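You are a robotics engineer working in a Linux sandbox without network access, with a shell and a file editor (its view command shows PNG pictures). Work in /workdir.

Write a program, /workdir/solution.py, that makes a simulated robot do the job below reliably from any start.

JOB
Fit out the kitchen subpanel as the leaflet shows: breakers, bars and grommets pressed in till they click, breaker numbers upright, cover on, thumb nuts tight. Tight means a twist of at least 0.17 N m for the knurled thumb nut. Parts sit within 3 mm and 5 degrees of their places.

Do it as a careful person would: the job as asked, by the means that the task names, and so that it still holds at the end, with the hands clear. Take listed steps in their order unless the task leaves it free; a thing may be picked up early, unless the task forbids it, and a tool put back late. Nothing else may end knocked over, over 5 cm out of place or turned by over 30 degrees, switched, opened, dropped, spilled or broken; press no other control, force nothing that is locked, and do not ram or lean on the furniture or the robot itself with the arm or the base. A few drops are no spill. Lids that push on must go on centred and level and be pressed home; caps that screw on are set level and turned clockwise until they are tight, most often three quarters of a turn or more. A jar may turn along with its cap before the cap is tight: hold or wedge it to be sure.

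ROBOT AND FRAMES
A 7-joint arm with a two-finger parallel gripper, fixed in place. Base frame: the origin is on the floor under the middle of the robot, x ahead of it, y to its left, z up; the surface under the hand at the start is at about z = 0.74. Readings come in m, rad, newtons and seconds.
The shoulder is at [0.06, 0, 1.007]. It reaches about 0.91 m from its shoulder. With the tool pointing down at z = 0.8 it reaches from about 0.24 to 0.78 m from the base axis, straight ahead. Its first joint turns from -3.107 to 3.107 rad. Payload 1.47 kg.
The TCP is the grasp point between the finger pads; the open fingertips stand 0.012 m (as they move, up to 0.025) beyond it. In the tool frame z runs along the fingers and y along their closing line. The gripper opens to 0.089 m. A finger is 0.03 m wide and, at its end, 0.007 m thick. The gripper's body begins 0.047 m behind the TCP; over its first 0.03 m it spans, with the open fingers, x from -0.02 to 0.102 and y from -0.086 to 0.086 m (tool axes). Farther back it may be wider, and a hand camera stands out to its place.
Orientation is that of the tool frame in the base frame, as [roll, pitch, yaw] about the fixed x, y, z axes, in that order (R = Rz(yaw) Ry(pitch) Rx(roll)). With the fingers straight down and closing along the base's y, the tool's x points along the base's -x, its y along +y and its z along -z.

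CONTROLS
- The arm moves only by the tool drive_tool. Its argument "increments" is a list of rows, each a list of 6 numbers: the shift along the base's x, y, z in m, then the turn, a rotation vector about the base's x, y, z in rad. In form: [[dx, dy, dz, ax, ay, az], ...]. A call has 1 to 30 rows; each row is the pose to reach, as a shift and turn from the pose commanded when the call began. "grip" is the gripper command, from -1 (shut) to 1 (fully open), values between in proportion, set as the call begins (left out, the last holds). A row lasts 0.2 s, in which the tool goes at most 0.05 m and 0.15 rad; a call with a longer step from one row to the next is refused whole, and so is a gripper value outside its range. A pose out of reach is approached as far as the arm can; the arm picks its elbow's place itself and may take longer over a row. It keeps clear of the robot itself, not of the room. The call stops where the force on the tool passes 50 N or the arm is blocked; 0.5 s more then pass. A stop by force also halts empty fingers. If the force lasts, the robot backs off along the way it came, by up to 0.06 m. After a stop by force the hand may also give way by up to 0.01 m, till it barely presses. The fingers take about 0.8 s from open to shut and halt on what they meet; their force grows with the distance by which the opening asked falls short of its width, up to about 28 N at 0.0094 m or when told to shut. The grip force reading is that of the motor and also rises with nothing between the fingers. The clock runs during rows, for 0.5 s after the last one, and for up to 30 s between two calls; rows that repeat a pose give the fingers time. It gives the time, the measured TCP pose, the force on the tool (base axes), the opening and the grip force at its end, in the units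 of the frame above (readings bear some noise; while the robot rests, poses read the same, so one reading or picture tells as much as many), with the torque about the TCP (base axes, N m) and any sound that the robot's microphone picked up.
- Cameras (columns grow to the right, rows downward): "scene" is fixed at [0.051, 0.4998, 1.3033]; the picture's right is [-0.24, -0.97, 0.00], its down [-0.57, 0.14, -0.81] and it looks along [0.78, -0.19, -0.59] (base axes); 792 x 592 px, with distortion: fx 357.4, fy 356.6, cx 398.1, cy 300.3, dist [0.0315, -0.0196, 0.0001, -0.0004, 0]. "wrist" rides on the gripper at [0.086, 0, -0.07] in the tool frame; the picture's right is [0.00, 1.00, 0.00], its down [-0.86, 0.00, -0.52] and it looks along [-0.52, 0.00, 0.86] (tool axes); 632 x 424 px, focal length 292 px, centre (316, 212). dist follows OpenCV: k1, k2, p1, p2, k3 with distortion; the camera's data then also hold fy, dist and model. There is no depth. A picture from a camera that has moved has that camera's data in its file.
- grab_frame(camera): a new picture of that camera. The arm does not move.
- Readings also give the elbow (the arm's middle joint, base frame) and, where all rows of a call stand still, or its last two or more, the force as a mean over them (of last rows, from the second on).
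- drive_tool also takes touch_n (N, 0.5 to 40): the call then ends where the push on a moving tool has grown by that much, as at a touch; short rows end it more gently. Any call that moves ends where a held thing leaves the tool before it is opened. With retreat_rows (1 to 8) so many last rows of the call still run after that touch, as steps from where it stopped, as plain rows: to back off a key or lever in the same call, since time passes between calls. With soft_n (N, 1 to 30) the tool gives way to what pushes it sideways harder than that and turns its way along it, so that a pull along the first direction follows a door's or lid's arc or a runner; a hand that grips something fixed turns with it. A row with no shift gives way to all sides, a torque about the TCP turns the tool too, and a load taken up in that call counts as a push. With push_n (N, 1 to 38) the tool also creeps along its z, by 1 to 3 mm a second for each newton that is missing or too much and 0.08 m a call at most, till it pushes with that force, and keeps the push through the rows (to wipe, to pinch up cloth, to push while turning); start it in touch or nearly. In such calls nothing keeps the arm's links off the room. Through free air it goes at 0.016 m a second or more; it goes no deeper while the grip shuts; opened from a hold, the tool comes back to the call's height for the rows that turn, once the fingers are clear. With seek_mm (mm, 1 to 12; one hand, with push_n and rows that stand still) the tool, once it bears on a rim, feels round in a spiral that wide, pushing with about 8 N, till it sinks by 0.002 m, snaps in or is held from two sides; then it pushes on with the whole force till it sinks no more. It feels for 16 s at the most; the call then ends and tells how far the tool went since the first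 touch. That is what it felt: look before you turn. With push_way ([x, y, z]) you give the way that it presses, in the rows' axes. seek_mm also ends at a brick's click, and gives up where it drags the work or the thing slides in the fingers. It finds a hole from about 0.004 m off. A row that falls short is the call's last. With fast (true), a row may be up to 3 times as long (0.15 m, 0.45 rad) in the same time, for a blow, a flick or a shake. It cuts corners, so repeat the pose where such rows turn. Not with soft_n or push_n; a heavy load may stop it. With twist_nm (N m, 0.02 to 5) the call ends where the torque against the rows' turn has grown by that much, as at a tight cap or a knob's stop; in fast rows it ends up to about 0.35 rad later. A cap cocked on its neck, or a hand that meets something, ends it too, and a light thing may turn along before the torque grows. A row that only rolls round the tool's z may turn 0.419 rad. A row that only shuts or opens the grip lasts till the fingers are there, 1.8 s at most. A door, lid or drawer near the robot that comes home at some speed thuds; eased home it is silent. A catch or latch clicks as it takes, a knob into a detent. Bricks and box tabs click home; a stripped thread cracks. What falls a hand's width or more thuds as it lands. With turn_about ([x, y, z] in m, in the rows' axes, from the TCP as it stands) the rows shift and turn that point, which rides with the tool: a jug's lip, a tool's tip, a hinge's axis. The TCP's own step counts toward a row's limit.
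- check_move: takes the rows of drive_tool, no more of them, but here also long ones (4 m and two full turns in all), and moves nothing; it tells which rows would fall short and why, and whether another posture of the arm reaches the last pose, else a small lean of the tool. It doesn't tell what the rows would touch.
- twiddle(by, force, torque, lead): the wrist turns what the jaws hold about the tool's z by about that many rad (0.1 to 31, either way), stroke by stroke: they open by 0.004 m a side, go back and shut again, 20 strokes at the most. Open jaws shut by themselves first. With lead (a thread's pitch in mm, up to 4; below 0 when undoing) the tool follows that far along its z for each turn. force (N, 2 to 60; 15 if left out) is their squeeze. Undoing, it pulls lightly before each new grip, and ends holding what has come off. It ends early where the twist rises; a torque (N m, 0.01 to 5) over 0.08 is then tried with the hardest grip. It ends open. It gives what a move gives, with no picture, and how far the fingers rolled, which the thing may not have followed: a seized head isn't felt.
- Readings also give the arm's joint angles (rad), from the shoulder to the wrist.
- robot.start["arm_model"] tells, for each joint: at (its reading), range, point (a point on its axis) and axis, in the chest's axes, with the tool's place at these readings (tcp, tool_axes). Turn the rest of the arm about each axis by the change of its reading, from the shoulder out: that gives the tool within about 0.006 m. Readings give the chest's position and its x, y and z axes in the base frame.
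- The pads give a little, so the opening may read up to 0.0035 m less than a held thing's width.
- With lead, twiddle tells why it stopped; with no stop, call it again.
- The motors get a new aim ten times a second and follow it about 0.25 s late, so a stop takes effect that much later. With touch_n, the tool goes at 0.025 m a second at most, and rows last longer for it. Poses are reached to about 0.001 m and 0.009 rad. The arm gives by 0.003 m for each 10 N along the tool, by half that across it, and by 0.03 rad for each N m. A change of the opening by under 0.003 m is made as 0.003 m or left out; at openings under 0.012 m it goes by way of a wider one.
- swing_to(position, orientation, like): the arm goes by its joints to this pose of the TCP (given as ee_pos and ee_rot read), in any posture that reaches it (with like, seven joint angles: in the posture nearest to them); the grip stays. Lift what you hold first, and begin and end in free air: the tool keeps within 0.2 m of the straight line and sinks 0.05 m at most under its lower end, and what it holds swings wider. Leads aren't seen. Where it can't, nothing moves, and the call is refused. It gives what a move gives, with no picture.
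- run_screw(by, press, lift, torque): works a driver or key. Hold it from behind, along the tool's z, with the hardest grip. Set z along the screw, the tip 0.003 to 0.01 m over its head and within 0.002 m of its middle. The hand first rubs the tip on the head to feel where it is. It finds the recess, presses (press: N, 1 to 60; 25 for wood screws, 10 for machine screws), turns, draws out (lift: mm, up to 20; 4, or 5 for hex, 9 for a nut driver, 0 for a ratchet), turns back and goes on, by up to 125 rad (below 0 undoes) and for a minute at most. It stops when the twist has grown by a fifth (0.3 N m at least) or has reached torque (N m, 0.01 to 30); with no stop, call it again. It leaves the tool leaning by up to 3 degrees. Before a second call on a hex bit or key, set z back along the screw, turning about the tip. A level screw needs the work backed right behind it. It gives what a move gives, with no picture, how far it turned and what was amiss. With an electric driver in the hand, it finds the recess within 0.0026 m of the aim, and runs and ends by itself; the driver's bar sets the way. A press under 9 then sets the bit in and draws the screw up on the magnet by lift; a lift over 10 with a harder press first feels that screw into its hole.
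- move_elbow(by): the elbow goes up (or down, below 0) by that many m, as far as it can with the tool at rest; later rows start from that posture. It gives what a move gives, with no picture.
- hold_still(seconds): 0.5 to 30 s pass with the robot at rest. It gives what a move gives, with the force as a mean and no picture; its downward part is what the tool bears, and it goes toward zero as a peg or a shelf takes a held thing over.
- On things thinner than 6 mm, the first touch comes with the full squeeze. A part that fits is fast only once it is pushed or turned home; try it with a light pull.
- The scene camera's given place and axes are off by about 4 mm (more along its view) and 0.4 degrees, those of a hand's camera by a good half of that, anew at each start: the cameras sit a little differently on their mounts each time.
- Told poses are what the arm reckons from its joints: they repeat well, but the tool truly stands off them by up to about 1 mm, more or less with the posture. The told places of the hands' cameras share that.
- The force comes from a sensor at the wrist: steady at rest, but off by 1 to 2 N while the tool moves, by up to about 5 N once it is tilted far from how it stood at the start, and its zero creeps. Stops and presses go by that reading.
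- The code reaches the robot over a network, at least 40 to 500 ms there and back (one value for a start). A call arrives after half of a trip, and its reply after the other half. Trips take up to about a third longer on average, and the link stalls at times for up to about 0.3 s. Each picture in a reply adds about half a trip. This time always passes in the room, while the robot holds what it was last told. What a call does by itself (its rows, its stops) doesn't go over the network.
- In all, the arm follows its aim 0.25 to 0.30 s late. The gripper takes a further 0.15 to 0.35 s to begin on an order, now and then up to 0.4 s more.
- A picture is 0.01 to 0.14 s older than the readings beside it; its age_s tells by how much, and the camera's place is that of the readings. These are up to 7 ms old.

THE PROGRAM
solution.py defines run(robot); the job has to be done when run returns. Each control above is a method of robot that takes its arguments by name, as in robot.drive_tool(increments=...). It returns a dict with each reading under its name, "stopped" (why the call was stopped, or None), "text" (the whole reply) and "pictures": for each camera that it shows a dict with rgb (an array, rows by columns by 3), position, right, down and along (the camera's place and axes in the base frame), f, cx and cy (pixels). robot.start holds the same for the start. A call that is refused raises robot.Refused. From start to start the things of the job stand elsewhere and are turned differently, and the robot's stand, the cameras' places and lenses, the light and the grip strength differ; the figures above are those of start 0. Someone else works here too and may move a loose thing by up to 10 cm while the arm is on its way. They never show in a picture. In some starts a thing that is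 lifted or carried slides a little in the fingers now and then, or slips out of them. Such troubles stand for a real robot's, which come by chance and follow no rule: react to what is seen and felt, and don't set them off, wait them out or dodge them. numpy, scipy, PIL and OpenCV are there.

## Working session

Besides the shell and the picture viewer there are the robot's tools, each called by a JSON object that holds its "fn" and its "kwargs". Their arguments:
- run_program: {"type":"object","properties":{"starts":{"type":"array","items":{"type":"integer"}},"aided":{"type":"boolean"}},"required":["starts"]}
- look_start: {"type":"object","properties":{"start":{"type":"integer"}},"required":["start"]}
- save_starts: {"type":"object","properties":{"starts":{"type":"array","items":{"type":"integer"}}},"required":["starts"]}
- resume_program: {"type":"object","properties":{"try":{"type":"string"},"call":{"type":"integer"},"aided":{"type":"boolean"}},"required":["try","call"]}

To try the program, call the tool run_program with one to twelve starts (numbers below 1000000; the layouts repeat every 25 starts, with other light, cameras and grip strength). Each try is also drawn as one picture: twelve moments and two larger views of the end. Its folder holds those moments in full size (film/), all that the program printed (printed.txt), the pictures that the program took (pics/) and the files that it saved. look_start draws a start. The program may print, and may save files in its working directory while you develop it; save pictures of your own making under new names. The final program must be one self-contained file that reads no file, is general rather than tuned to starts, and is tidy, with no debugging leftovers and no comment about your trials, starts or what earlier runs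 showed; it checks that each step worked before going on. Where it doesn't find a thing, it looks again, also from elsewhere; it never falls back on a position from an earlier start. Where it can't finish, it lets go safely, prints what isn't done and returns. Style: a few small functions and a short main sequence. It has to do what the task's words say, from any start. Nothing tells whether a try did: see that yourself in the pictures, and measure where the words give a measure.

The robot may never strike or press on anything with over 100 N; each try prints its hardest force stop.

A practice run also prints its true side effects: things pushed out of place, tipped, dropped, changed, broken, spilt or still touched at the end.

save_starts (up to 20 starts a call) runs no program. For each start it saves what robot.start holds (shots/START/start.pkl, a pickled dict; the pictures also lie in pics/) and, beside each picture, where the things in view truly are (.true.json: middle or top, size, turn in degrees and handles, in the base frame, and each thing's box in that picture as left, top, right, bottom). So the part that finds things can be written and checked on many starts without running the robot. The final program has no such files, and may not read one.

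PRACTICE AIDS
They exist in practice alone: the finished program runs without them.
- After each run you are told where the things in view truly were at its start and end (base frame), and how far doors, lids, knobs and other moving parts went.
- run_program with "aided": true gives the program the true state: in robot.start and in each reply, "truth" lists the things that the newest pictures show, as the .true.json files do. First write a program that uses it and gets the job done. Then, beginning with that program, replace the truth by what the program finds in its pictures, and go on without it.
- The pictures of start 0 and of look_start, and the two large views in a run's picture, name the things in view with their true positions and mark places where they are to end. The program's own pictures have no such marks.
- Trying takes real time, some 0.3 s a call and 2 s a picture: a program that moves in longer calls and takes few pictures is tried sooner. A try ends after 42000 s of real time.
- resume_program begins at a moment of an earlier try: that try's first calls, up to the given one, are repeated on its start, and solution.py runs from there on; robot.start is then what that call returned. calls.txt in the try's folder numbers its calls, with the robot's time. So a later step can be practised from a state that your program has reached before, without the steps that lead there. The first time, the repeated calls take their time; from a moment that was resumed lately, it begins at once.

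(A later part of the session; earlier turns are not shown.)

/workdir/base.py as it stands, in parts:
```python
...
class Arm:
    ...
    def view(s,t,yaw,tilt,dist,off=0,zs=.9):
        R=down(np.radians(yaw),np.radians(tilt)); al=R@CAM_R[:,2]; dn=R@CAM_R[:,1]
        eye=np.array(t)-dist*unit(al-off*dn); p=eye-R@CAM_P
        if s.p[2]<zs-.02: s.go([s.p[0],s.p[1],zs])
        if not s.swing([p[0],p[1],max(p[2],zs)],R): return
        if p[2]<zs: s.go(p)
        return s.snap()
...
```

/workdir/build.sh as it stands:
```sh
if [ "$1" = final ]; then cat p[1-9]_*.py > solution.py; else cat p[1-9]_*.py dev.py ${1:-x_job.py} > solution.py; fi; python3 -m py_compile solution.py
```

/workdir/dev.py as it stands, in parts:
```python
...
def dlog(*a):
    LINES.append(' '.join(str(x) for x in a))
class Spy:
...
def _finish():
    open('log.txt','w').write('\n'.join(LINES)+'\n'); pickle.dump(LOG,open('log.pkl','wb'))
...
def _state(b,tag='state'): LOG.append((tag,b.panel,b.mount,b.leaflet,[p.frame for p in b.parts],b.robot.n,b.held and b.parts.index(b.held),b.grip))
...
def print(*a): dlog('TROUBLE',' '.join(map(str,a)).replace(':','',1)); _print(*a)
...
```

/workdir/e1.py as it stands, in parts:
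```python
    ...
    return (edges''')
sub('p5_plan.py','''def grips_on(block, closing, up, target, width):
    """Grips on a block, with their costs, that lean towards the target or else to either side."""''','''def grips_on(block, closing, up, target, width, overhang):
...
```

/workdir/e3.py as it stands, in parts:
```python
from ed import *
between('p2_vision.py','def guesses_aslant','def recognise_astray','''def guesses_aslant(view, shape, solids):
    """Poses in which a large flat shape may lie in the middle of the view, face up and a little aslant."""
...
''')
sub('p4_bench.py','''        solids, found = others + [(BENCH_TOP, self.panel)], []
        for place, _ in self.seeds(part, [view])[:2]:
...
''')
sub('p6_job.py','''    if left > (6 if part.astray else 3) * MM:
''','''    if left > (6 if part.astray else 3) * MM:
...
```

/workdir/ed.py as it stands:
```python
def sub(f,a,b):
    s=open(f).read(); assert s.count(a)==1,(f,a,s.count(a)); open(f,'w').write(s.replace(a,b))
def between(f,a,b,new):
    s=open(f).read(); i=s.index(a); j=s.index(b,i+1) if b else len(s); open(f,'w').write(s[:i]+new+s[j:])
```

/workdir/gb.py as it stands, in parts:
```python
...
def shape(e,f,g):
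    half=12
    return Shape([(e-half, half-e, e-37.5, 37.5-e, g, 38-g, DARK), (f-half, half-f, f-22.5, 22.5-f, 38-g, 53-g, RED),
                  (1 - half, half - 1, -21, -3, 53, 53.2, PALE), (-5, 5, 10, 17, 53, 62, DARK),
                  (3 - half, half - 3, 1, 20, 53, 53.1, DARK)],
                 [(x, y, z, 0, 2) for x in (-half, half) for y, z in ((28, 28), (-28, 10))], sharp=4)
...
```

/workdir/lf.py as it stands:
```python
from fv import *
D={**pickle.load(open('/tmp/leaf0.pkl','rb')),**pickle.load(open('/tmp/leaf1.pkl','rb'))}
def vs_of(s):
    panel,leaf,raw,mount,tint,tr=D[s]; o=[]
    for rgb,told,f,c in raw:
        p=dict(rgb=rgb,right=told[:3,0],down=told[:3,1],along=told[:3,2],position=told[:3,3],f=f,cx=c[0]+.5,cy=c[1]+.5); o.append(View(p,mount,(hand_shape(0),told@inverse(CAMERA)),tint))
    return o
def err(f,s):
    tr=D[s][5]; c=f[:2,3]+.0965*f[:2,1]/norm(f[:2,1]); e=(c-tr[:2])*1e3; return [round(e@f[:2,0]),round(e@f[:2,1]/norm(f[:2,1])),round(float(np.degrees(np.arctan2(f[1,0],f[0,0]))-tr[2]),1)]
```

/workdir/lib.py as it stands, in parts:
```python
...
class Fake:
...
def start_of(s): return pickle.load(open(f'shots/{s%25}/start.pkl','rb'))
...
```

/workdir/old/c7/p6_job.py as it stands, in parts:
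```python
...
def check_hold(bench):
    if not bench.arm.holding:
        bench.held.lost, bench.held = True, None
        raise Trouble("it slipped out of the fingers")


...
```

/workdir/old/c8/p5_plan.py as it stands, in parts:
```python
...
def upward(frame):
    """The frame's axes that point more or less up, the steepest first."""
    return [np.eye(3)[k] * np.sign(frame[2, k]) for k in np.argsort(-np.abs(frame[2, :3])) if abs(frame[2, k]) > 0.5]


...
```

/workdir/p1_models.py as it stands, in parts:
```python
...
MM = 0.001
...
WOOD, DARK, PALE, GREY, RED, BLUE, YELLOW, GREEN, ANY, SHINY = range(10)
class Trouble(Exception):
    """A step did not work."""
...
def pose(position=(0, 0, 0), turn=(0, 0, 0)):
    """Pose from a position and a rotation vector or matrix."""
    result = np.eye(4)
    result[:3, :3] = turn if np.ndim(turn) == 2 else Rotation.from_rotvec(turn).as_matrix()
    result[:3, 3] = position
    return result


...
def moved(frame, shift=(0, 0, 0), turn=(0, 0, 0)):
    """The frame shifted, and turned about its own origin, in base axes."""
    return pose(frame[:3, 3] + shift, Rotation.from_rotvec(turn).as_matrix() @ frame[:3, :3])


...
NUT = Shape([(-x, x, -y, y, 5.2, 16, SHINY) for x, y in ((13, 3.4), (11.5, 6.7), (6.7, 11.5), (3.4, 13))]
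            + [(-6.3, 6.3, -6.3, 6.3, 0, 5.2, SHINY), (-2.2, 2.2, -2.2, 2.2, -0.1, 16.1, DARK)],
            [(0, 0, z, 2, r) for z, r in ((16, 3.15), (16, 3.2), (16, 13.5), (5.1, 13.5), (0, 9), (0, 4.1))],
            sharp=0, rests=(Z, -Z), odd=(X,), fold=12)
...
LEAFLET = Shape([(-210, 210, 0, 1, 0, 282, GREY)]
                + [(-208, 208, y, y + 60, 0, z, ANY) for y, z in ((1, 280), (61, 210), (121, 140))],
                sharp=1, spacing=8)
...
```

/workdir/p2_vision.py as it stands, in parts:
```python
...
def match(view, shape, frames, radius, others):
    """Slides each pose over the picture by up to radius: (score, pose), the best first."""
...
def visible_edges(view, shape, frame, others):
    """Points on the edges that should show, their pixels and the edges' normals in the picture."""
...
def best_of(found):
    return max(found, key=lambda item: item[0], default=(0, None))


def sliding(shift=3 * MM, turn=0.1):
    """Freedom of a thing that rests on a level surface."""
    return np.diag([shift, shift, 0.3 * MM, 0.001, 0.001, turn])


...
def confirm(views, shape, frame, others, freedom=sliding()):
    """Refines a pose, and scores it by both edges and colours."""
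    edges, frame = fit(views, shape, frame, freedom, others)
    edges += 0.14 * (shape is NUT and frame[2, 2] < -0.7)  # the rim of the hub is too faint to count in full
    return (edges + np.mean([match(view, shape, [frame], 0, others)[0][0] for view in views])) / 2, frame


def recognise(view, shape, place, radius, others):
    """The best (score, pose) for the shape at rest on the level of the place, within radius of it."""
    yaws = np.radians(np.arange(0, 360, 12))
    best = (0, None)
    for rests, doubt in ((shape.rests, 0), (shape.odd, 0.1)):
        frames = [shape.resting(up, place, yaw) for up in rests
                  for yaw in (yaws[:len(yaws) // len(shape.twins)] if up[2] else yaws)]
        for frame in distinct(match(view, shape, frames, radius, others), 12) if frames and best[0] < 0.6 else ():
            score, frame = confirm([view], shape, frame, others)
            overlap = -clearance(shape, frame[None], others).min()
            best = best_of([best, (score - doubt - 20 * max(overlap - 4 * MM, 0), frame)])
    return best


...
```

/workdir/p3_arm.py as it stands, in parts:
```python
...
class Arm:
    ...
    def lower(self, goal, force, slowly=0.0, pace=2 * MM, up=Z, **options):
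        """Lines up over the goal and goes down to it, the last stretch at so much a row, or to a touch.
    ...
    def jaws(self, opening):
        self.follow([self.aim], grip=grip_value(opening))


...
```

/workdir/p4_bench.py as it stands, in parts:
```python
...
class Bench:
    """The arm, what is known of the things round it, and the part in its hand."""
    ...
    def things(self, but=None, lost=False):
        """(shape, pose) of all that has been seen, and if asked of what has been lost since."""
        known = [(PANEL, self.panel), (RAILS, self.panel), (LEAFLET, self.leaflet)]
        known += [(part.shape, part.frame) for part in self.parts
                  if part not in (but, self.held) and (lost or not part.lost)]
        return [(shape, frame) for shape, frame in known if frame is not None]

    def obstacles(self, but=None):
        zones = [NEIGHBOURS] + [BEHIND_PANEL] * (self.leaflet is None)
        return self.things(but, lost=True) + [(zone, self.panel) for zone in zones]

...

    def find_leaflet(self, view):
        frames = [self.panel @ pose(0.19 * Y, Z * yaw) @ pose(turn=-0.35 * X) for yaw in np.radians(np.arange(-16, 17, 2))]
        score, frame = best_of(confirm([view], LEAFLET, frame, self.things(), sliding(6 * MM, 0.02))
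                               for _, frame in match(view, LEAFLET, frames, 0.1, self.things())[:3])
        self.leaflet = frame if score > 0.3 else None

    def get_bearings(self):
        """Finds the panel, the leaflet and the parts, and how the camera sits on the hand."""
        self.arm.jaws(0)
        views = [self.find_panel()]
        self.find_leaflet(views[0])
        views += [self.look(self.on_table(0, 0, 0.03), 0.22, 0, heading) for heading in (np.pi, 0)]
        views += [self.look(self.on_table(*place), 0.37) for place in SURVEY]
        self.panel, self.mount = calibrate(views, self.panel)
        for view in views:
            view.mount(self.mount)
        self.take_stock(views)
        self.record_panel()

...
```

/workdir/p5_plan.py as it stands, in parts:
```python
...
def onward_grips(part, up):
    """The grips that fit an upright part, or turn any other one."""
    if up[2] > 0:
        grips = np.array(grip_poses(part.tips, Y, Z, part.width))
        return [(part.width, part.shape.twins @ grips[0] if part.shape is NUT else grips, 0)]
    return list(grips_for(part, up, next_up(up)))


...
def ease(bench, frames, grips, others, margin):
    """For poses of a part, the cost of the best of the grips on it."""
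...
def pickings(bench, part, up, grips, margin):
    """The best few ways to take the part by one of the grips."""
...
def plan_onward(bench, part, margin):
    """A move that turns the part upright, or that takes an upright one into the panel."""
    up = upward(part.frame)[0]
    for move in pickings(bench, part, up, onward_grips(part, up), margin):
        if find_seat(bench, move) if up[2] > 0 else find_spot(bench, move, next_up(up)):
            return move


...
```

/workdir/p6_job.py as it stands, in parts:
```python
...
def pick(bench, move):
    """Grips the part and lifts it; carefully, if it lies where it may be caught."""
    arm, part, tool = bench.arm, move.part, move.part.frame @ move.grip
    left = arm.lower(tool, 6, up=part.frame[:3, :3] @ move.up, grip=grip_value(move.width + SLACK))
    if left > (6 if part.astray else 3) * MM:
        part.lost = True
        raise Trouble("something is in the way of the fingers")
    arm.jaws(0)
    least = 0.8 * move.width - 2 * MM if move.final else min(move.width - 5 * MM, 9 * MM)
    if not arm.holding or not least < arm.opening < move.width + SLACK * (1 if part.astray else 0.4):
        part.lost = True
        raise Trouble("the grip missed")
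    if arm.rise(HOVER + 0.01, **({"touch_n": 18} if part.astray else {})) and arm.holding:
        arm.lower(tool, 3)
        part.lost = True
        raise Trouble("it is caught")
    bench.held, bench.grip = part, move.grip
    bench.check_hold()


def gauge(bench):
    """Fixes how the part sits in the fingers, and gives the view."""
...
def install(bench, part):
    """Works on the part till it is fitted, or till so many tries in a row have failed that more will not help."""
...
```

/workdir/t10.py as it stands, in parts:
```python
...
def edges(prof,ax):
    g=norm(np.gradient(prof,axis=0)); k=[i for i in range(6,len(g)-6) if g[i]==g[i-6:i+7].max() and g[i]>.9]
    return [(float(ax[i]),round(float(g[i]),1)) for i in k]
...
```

```bash
cd /workdir && export OMP_NUM_THREADS=1 OPENBLAS_NUM_THREADS=1 && mkdir -p old/c9 && cp p[1-9]_*.py old/c9/ && python3 - <<'E'
from ed import *
sub('p2_vision.py','''def recognise(view, shape, place, radius, others):''','''def outlined(view, shape, frame, others):
    """How clearly the wood ends at the outline of a flat shape."""
    _, pixels, normals = visible_edges(view, shape, frame, others)
    outward = normals * np.sign(((pixels - pixels.mean(0)) * normals).sum(1))[:, None]
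    return sum(np.sign(k) * map_coordinates(view.maps[..., WOOD], (pixels + k * outward).T[::-1], order=1).sum()
               for k in (-4, -2.5, -1, 1, 2.5, 4)) / (len(pixels) + 1)


def recognise(view, shape, place, radius, others):''')
between('p4_bench.py','    def find_leaflet','    def get_bearings','''    def find_leaflet(self, view):
        """Finds the leaflet, and then its sides by where the wood ends, since its printed lines look like edges."""
        frames = [self.panel @ pose(0.19 * Y, Z * yaw) @ pose(turn=-0.37 * X) for yaw in np.radians(np.arange(-16, 17, 2))]
        score, frame = best_of(confirm([view], LEAFLET, frame, self.things(), sliding(6 * MM, 0.02))
                               for _, frame in match(view, LEAFLET, frames, 0.1, self.things())[:3])
        if score > 0.3:
            self.leaflet = max((frame @ pose(shift * MM * X) for shift in range(-30, 31, 2)),
                               key=lambda shifted: outlined(view, LEAFLET, shifted, self.things()))

''')
sub('p5_plan.py','''    up = upward(part.frame)[0]
    for move in pickings(bench, part, up, onward_grips(part, up), margin):''','''    up = upward(part.frame)[0]
    if part.shape is NUT and up[2] < 0:
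        frames = part.frame @ NUT.twins
        part.frame = frames[ease(bench, frames, onward_grips(part, up), bench.obstacles(part), margin).argmin()]
    for move in pickings(bench, part, up, onward_grips(part, up), margin):''')
E
sh build.sh final; cat lib.py | head -40; cat > t39.py <<'E'
from lf import *
import time
for s in list(D)[int(sys.argv[1])::2]:
    vs=vs_of(s); panel,leaf,*_=D[s]
    b=Bench(Fake(start_of(s))); b.panel=panel; t=time.time(); b.find_leaflet(vs[0])
    print(s,err(leaf,s),err(b.leaflet,s),round(time.time()-t,1),flush=True)
E
(python3 t39.py 0 > /tmp/a0 & python3 t39.py 1 > /tmp/a1; wait); cat /tmp/a0 /tmp/a1 | sed 's/np.float64//g'
```

```text
import pickle,glob,time,sys,json,os
exec(''.join(open(f).read() for f in sorted(glob.glob('p[1-9]_*.py'))))
class Fake:
    class Refused(Exception): pass
    def __init__(s,st): s.start=st
def start_of(s): return pickle.load(open(f'shots/{s%25}/start.pkl','rb'))
def truth(s):
    T={}
    for f in glob.glob(f'shots/{s%25}/pics/*.true.json'):
        J=json.load(open(f))
        for t in (J if isinstance(J,list) else J['things']): T[t['name'],tuple(t['centre'])]=t
    return list(T.values())
def toolpose(r): return pose(r['ee_pos'],Rotation.from_euler('xyz',r['ee_rot']).as_matrix())
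def run_views(d,mount=np.eye(4),only=None):
    L=pickle.load(open(d+'/log.pkl','rb')); F=sorted(glob.glob(d+'/pics/*_wrist.png'),key=lambda f:int(f.split('/')[-1].split('_')[0]))[1:]; V={}
    P=[l for l in L if l[0]=='pic']
    tint=tones(np.float32(cv2.imread(F[0])[:,:,::-1]))[1][1:]
    for l,f in zip(P,F[-len(P):] if len(F)>len(P) else F):
        if only is not None and l[1] not in only: continue
        p=dict(l[2]); p['rgb']=cv2.imread(f)[:,:,::-1]; V[l[1]]=View(p,mount,(hand_shape(l[3]['width']),toolpose(l[3])),tint)
    return V,L
def bgr(v,k=1,g=.8): return cv2.resize(np.uint8(255*(v.rgb/255)**g)[:,:,::-1],None,fx=k,fy=k,interpolation=cv2.INTER_CUBIC)
def draw(im,v,shape,frame,others=(),k=1,col=(0,255,0)):
    for p in visible_edges(v,shape,frame,others)[1]: cv2.circle(im,tuple(np.int32(((p+.5)*k-.5)*8)),4,col,-1,shift=3)
def sheet(o,n=10,f='v/a.png'):
    o=o+[o[0]*0]*(-len(o)%n); cv2.imwrite(f,np.vstack([np.hstack(o[i:i+n]) for i in range(0,len(o),n)]))
def crop(v,sh,fr,txt,c,size=190,oth=(),dr=True):
    px=v.project(np.array(c)); r=int(sh.size*.62*v.focal/((c-v.eye)@v.camera[:3,2]))+3; k=size/(2*r)
    M=np.array([[k,0,size/2-k*px[0]],[0,k,size/2-k*px[1]]]); im=cv2.warpAffine(bgr(v,g=.7),M,(size,size),flags=cv2.INTER_CUBIC)
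    if fr is not None and dr:
        for p in visible_edges(v,sh,fr,oth)[1]: cv2.circle(im,tuple(np.int32((M@np.r_[p,1])*8)),5,(0,255,0),-1,shift=3)
    cv2.putText(im,txt,(2,12),0,.42,(0,0,0),3);cv2.putText(im,txt,(2,12),0,.42,(255,255,255),1); return im
def key(p): return {'left':p.name.split()[1] if ' ' in p.name else '','right':p.name.split()[-1 if 'red' not in p.name else 1] if ' ' in p.name else ''}.get(p.name.split()[0],p.name.split()[0]).replace('nut','thumb').replace('cover','panel cover')
100 [-1, 2, 0.1] [-2, 3, 0.1] 0.1
104 [-1, 0, 0.7] [-1, 1, 0.4] 0.1
108 [0, 4, -0.5] [1, 3, -0.6] 0.1
131 [-12, 0, 0.6] [2, 2, 0.5] 0.1
114 [-18, 1, 0.4] [1, 3, 0.1] 0.2
118 [1, 2, -0.3] [0, 3, -0.3] 0.1
101 [-1, 3, 0.7] [0, 2, 0.3] 0.2
105 [-3, 1, -0.2] [-3, 1, -0.1] 0.2
109 [-4, 2, -0.5] [-1, 2, -0.4] 0.2
113 [-16, 2, -0.2] [1, 2, -0.3] 0.2
117 [13, 1, 0.4] [-4, 2, 0.3] 0.2
102 [0, 5, 0.6] [0, 2, 0.3] 0.2
106 [0, 7, 0.5] [0, 2, 0.4] 0.2
110 [2, 2, -0.1] [1, 3, -0.2] 0.1
112 [1, -1, 0.4] [0, 2, 0.5] 0.3
116 [-1, 4, 0.1] [-2, 2, 0.1] 0.1
121 [1, 2, -0.2] [-1, 2, -0.0] 0.2
103 [3, 0, -0.3] [0, 3, -0.4] 0.2
107 [-1, 3, -0.1] [1, 3, -0.3] 0.2
111 [2, 2, 0.4] [-1, 3, 0.4] 0.2
115 [0, 7, 0.5] [-1, 5, 0.2] 0.1
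120 [2, 2, -0.6] [1, 2, -0.5] 0.1
```

```bash
cd /workdir && cat dev.py; echo ------; cat x_drop.py; echo ------; cat x_job.py; echo -----; cat lg.py lt.py sv.py; ls runs | tail -30 | tr '\n' ' '; df -h . | tail -1
```

```text
# ---- DEV ONLY
import pickle, time as _time
KN={'stopped','text','clock','ee_pos','ee_rot','force','moment','width','finger_force','joint angles','elbow',"joints allow a turn about the tool's z of",'chest position','chest axes','truth','pictures','taken','stops so far','mean force'}
LOG=[]; LINES=[]; KEYS=set()
def dlog(*a):
    LINES.append(' '.join(str(x) for x in a))
class Spy:
    def __init__(s,r): s.r=r; s.start=r.start; s.Refused=r.Refused; s.n=0; s.last=r.start
    def __getattr__(s,name):
        def call(**k):
            s.n+=1
            a={x:(np.round(np.array(y[-1])*1e3,1).tolist(),len(y)) if x=='increments' else np.round(y,2).tolist() for x,y in k.items() if x not in('orientation','position','camera')}
            try: R=getattr(s.r,name)(**k)
            except s.Refused as e: dlog(s.n,name,a,k.get('position'),'REFUSED',e); raise
            if name=='grab_frame':
                dlog(s.n,'pic'); LOG.append(('pic',s.n,{x:y for x,y in R['pictures'][k['camera']].items() if x!='rgb'},{x:s.last[x] for x in('ee_pos','ee_rot','width')},R.get('truth')))
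            else:
                s.last=R; ex=[l for l in R['text'].split('\n') if l.split(':')[0] not in KN and l.strip() and l!=R['stopped']]
                dq=round(float(np.abs(np.array(R['joint angles'])-k['like']).max()),2) if 'like' in k else ''
                dlog(s.n,name,a,'t',R['clock'],R['ee_pos'],'F',R['force'],'M',R['moment'],'w',R['width'],R['finger_force'],dq,R['stopped'] or '',[e for e in ex if not e.startswith('stopped in')] or '')
            return R
        return call
def _trace(cls,name,show):
    f=cls[name] if isinstance(cls,dict) else getattr(cls,name)
    def g(*a,**k):
        t=_time.process_time(); r=f(*a,**k); x=show(a,r)
        if x: dlog(f'   [{name} {_time.process_time()-t:.1f}s]',x)
        return r
    cls.__setitem__(name,g) if isinstance(cls,dict) else setattr(cls,name,g)
def _fr(f): return None if f is None else ((f[:3,3]*1e3).round(1).tolist(),Rotation.from_matrix(f[:3,:3]).as_euler('zxy',degrees=True).round(1).tolist())
_trace(Bench,'search',lambda a,r:(a[1].name,_fr(None if a[1].lost else inverse(a[0].panel)@a[1].frame)))
_trace(globals(),'calibrate',lambda a,r:(_fr(r[0]),(offset(np.eye(4),r[1])*1e3).round(2).tolist()))
_trace(globals(),'recognise',lambda a,r:f'{r[0]:.2f}' if r[0]>.4 else '')
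_trace(Arm,'route',lambda a,r:'detour' if len(r)>1 else '')
def _finish():
    open('log.txt','w').write('\n'.join(LINES)+'\n'); pickle.dump(LOG,open('log.pkl','wb'))
_trace(globals(),'sight',lambda a,r:(a[1].name,_fr(inverse(a[0].panel)@a[1].frame)))
def _state(b,tag='state'): LOG.append((tag,b.panel,b.mount,b.leaflet,[p.frame for p in b.parts],b.robot.n,b.held and b.parts.index(b.held),b.grip))
_trace(globals(),'gauge',lambda a,r:_state(a[0],'gauge'))
_trace(globals(),'pick',lambda a,r:_state(a[0],'pick'))
_trace(Bench,'search_astray',lambda a,r:(a[1].name,a[2].compared,a[1].astray,_fr(None if a[1].lost else inverse(a[0].panel)@a[1].frame)))
_trace(globals(),'recognise_astray',lambda a,r:f'{len(a[0])} views {r[0]:.2f}')
_trace(Bench,'compare_panel',lambda a,r:_state(a[0],'compare'))
_trace(Bench,'record_panel',lambda a,r:_state(a[0],'record'))
def _before(name,show):
    f=globals()[name]
    def g(*a,**k):
        dlog(*show(*a)); return f(*a,**k)
    globals()[name]=g
_before('handle',lambda b,m:('MOVE',m.part.name,round(m.width*1e3),round(m.cost,1),m.final,'tilt',round(np.degrees(np.arcsin((m.part.frame@m.grip)[2,0]))),'astray'*int(m.part.astray)))
_before('push',lambda b,p,s,t,k:('PUSH',p.name,k.round(3)))
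_before('let_go',lambda b,f,s:('   seated' if s<SLACK else '   down',(offset(f@b.grip,b.arm.tool)*1e3).round(1)))
_lower=Arm.lower
def _low(s,*a,**k):
    r=_lower(s,*a,**k); dlog('   left',round(r*1e3,1)); return r
Arm.lower=_low
_print=print
def print(*a): dlog('TROUBLE',' '.join(map(str,a)).replace(':','',1)); _print(*a)
_gauge=gauge
def gauge(b):
    g=b.grip; v=_gauge(b); dlog('   gauge',(offset(inverse(g),inverse(b.grip))*1e3).round(1)); return v
------
def run(robot):
    b=Bench(Spy(robot)); rng=np.random.default_rng(int(abs(robot.start['pictures']['wrist']['rgb'].astype(int).sum()))%100000)
    todo=set(rng.choice(12,4,replace=False).tolist()); real=carry
    def staged(bench,move):
        i=bench.parts.index(move.part)
        if i in todo and (move.final or rng.random()<.5):
            arm=bench.arm; kind=rng.choice(['box','box','rim','cover','part'])
            others=[p for p in bench.loose_parts() if p is not move.part and not p.lost and p.shape is not COVER and apply(inverse(bench.panel),p.middle[None])[0,1]>-.08]
            if i==9: kind='own'; place=bench.parts[9].middle+(bench.on_table(0,0)-bench.parts[9].middle)*rng.choice([.1,.3,.6,.9])
            elif kind=='box': place=bench.on_table(rng.uniform(-.1,.1),rng.uniform(-.06,.075))
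            elif kind=='rim': place=bench.on_table(rng.choice([-1,1])*rng.uniform(.11,.14),rng.uniform(-.06,.09))
            elif kind=='cover' or not others: place=bench.parts[9].middle+np.r_[rng.uniform(-.07,.07,2),0]
            else: place=others[rng.integers(len(others))].middle+np.r_[rng.uniform(-.02,.02,2),0]
            fr=arm.tool@inverse(bench.grip); c=apply(fr,move.part.shape.corners).reshape(-1,3)
            shift=place-c.mean(0); shift[2]=TABLE+(.1 if kind in('box','rim','own') or i>9 else .075)-c[:,2].min()
            j,good=arm.solve(np.array([moved(arm.tool,shift)]),arm.joints[None])
            if good[0] and arm.gaps(j,bench.carried(),bench.obstacles()).min()>.008:
                todo.discard(i); bench.travel(j[0]); arm.jaws(WIDEST); dlog('DROP',move.part.name,kind); print('DROP',move.part.name,kind); check_hold(bench)
        return real(bench,move)
    globals()['carry']=staged
    try:
        b.get_bearings(); _state(b)
        for p in b.parts:
            try: install(b,p)
            except Trouble as t: print(t)
            _finish()
            if b.held: break
        print('NOT DONE',[p.name for p in b.parts if not p.fitted])
        for p in b.parts[10:]:
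            if p.fitted and not b.held:
                arm=b.arm; tools=p.frame@NUT.twins@grip_poses(p.tips+2*MM*Z,Y,Z,p.width)[0]; j,good=arm.solve(pose(HOVER*Z)@tools); k=np.argmin(abs(j[:,6])+9*~good)
                b.travel(j[k]); arm.jaws(WIDEST); b.snap(); arm.lower(tools[k],6,grip=grip_value(.04)); arm.jaws(0); a=arm.tool
                r=arm.follow([moved(arm.aim,turn=-Z*t) for t in np.linspace(.01,.3,30)],twist_nm=0.17)
                dlog('TORQUE',p.name,r['stopped'],offset(a,arm.tool)[5].round(3),r['moment']); arm.jaws(.045); arm.rise(HOVER); b.snap()
    finally:
        _finish()
------
def run(robot):
    b=Bench(Spy(robot))
    try:
        b.get_bearings(); _state(b)
        for p in b.parts:
            try: install(b,p)
            except Trouble as t: print(t)
            _finish()
        print('NOT DONE',[p.name for p in b.parts if not p.fitted])
    finally:
        _finish()
-----
import sys,re,glob
d=glob.glob('runs/'+sys.argv[1])[0]; a,b=int(sys.argv[2]),int(sys.argv[3]); brief=len(sys.argv)>4; n=0
for l in open(d+'/log.txt'):
    m=re.match(r'(\d+) ',l)
    if m: n=int(m.group(1))
    if not a<=n<=b or '[recognise' in l or '[route' in l: continue
    if brief and m and not re.search('stopped in|REFUSED|sound|click|thud|twiddle',l): continue
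    l=re.sub(r"'increments': |'like': \[[^]]*\]|drive_tool |\['mean force: [^']*'\]|'mean force: [^']*',? ?",'',l.rstrip())
    l=l.replace('([0.0, 0.0, 0.0, 0.0, 0.0, 0.0], 1)','').replace('the force on the tool changed by as much as was asked','TOUCH').replace('; the commanded pose is now the measured one','')
    l=re.sub(r"(\d\.\d{4})\d+",r"\1",l); l=re.sub(r"; the commanded pose (now lies|is)[^\[]*",' ',l); l=l.replace(', ',',').replace('swing_to {}','sw')
    l=re.sub(r'\["stopped in row \d+: TOUCH $','',l); l=re.sub(r",?'stopped in row[^']*'",'',l)
    if brief: l=re.sub(r' M \[[^]]*\]','',l)
    print(l[:420])
# lt.py RUN word a b : compact log merged with truth in the panel frame
from lib import *
import re
d=glob.glob('runs/'+sys.argv[1])[0]; w=sys.argv[2]; a,b=int(sys.argv[3]),int(sys.argv[4]); L=pickle.load(open(d+'/log.pkl','rb')); panel=[l for l in L if l[0]=='state'][0][1]
PIC={l[1]:l for l in L if l[0]=='pic'}; loc=lambda c:(apply(inverse(panel),np.array([c]))[0]*1e3).round().astype(int).tolist(); n=0; seen=set(); out=[]
for l in open(d+'/log.txt'):
    m=re.match(r'(\d+) (\w+)',l)
    if m: n=int(m.group(1))
    if not a<=n<=b: continue
    if m and m.group(2)=='pic':
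        s=''
        for t in PIC[n][4] or []:
            k=(t['name'],tuple(t['centre']),t['tilt'])
            if w in t['name'] and k not in seen: seen.add(k); s+=f" T{loc(t['centre'])}t{t['tilt']}"
        out.append(f'#{n}'+s)
    elif m:
        if "'grip': -1" in l and 'MOVE' in ''.join(out[-2:]): out.append('w'+re.search(r' w ([\d.]+)',l).group(1))
        if 'thud' in l: out.append('thud')
        if 'passed its limit' in l: out.append(f'FORCE@{n}')
        if 'REFUSED' in l: out.append('REFUSED')
    elif '[recognise ' in l or '[route' in l or ('[search ' in l and 'None' in l) or l.startswith('   down'): pass
    else: out.append(re.sub(r" [\d.]+s\]|np\.|_(?=,)|\('[a-z ]+',|[\[\]()]","",l.strip()).replace(', ',',').replace('  ',' ')+('\n' if l.startswith(('TROUBLE','DROP')) else ''))
print(' '.join(out).replace('MOVE','\nMOVE').replace('\n\n','\n'))
from lib import *
o=[]
for a in sys.argv[1:]:
    d,i=a.split(':'); ids=[int(k) for k in i.split(',')]; V,L=run_views(glob.glob(f'runs/{d}')[0],only=ids)
    for k in ids:
        im=bgr(V[k],g=.7); cv2.putText(im,str(k),(5,20),0,.6,(0,255,0),2); o.append(im)
sheet(o,3)
017_start82 017_start83 017_start85 017_start87 017_start89 017_start91 018_start100 018_start101 018_start102 018_start103 018_start104 018_start105 018_start106 018_start107 018_start108 018_start109 018_start110 018_start111 019_start112 019_start113 019_start114 019_start115 019_start116 019_start117 019_start118 019_start119 019_start120 019_start121 019_start131 019_start156 /dev/vda        252G  5.9G   76G   8% /
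```

```bash
cd /workdir && python3 - <<'E'
from ed import *
sub('p6_job.py','''        bench.check_hold()
        if left < part.depth:''','''        bench.check_hold()
        if arm.opening < 0.8 * part.width - 2 * MM:
            raise Trouble("it has slid in the fingers")
        if left < part.depth:''')
E
cat > x_seat.py <<'E'
def run(robot):
    b=Bench(Spy(robot)); rng=np.random.default_rng(int(abs(robot.start['pictures']['wrist']['rgb'].astype(int).sum()))%100000)
    todo=set(rng.choice(12,5,replace=False).tolist()); real=enter
    def staged(bench,seat):
        part=bench.held; i=bench.parts.index(part)
        if i in todo:
            todo.discard(i); arm=bench.arm; h=rng.uniform(part.entry+3*MM,.07)
            arm.lower(moved(seat@bench.grip,h*Z),3); arm.jaws(arm.opening+7*MM)
            dlog('DROP',part.name,round(h*1e3),repr(arm.sounds)); print('DROP',part.name,round(h*1e3)); bench.check_hold()
        return real(bench,seat)
    globals()['enter']=staged
    try:
        b.get_bearings(); _state(b)
        for p in b.parts:
            try: install(b,p)
            except Trouble as t: print(t)
            _finish()
            if b.held: break
        print('NOT DONE',[p.name for p in b.parts if not p.fitted])
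    finally:
        _finish()
E
sh build.sh x_seat.py
```

```text
(no output)
```

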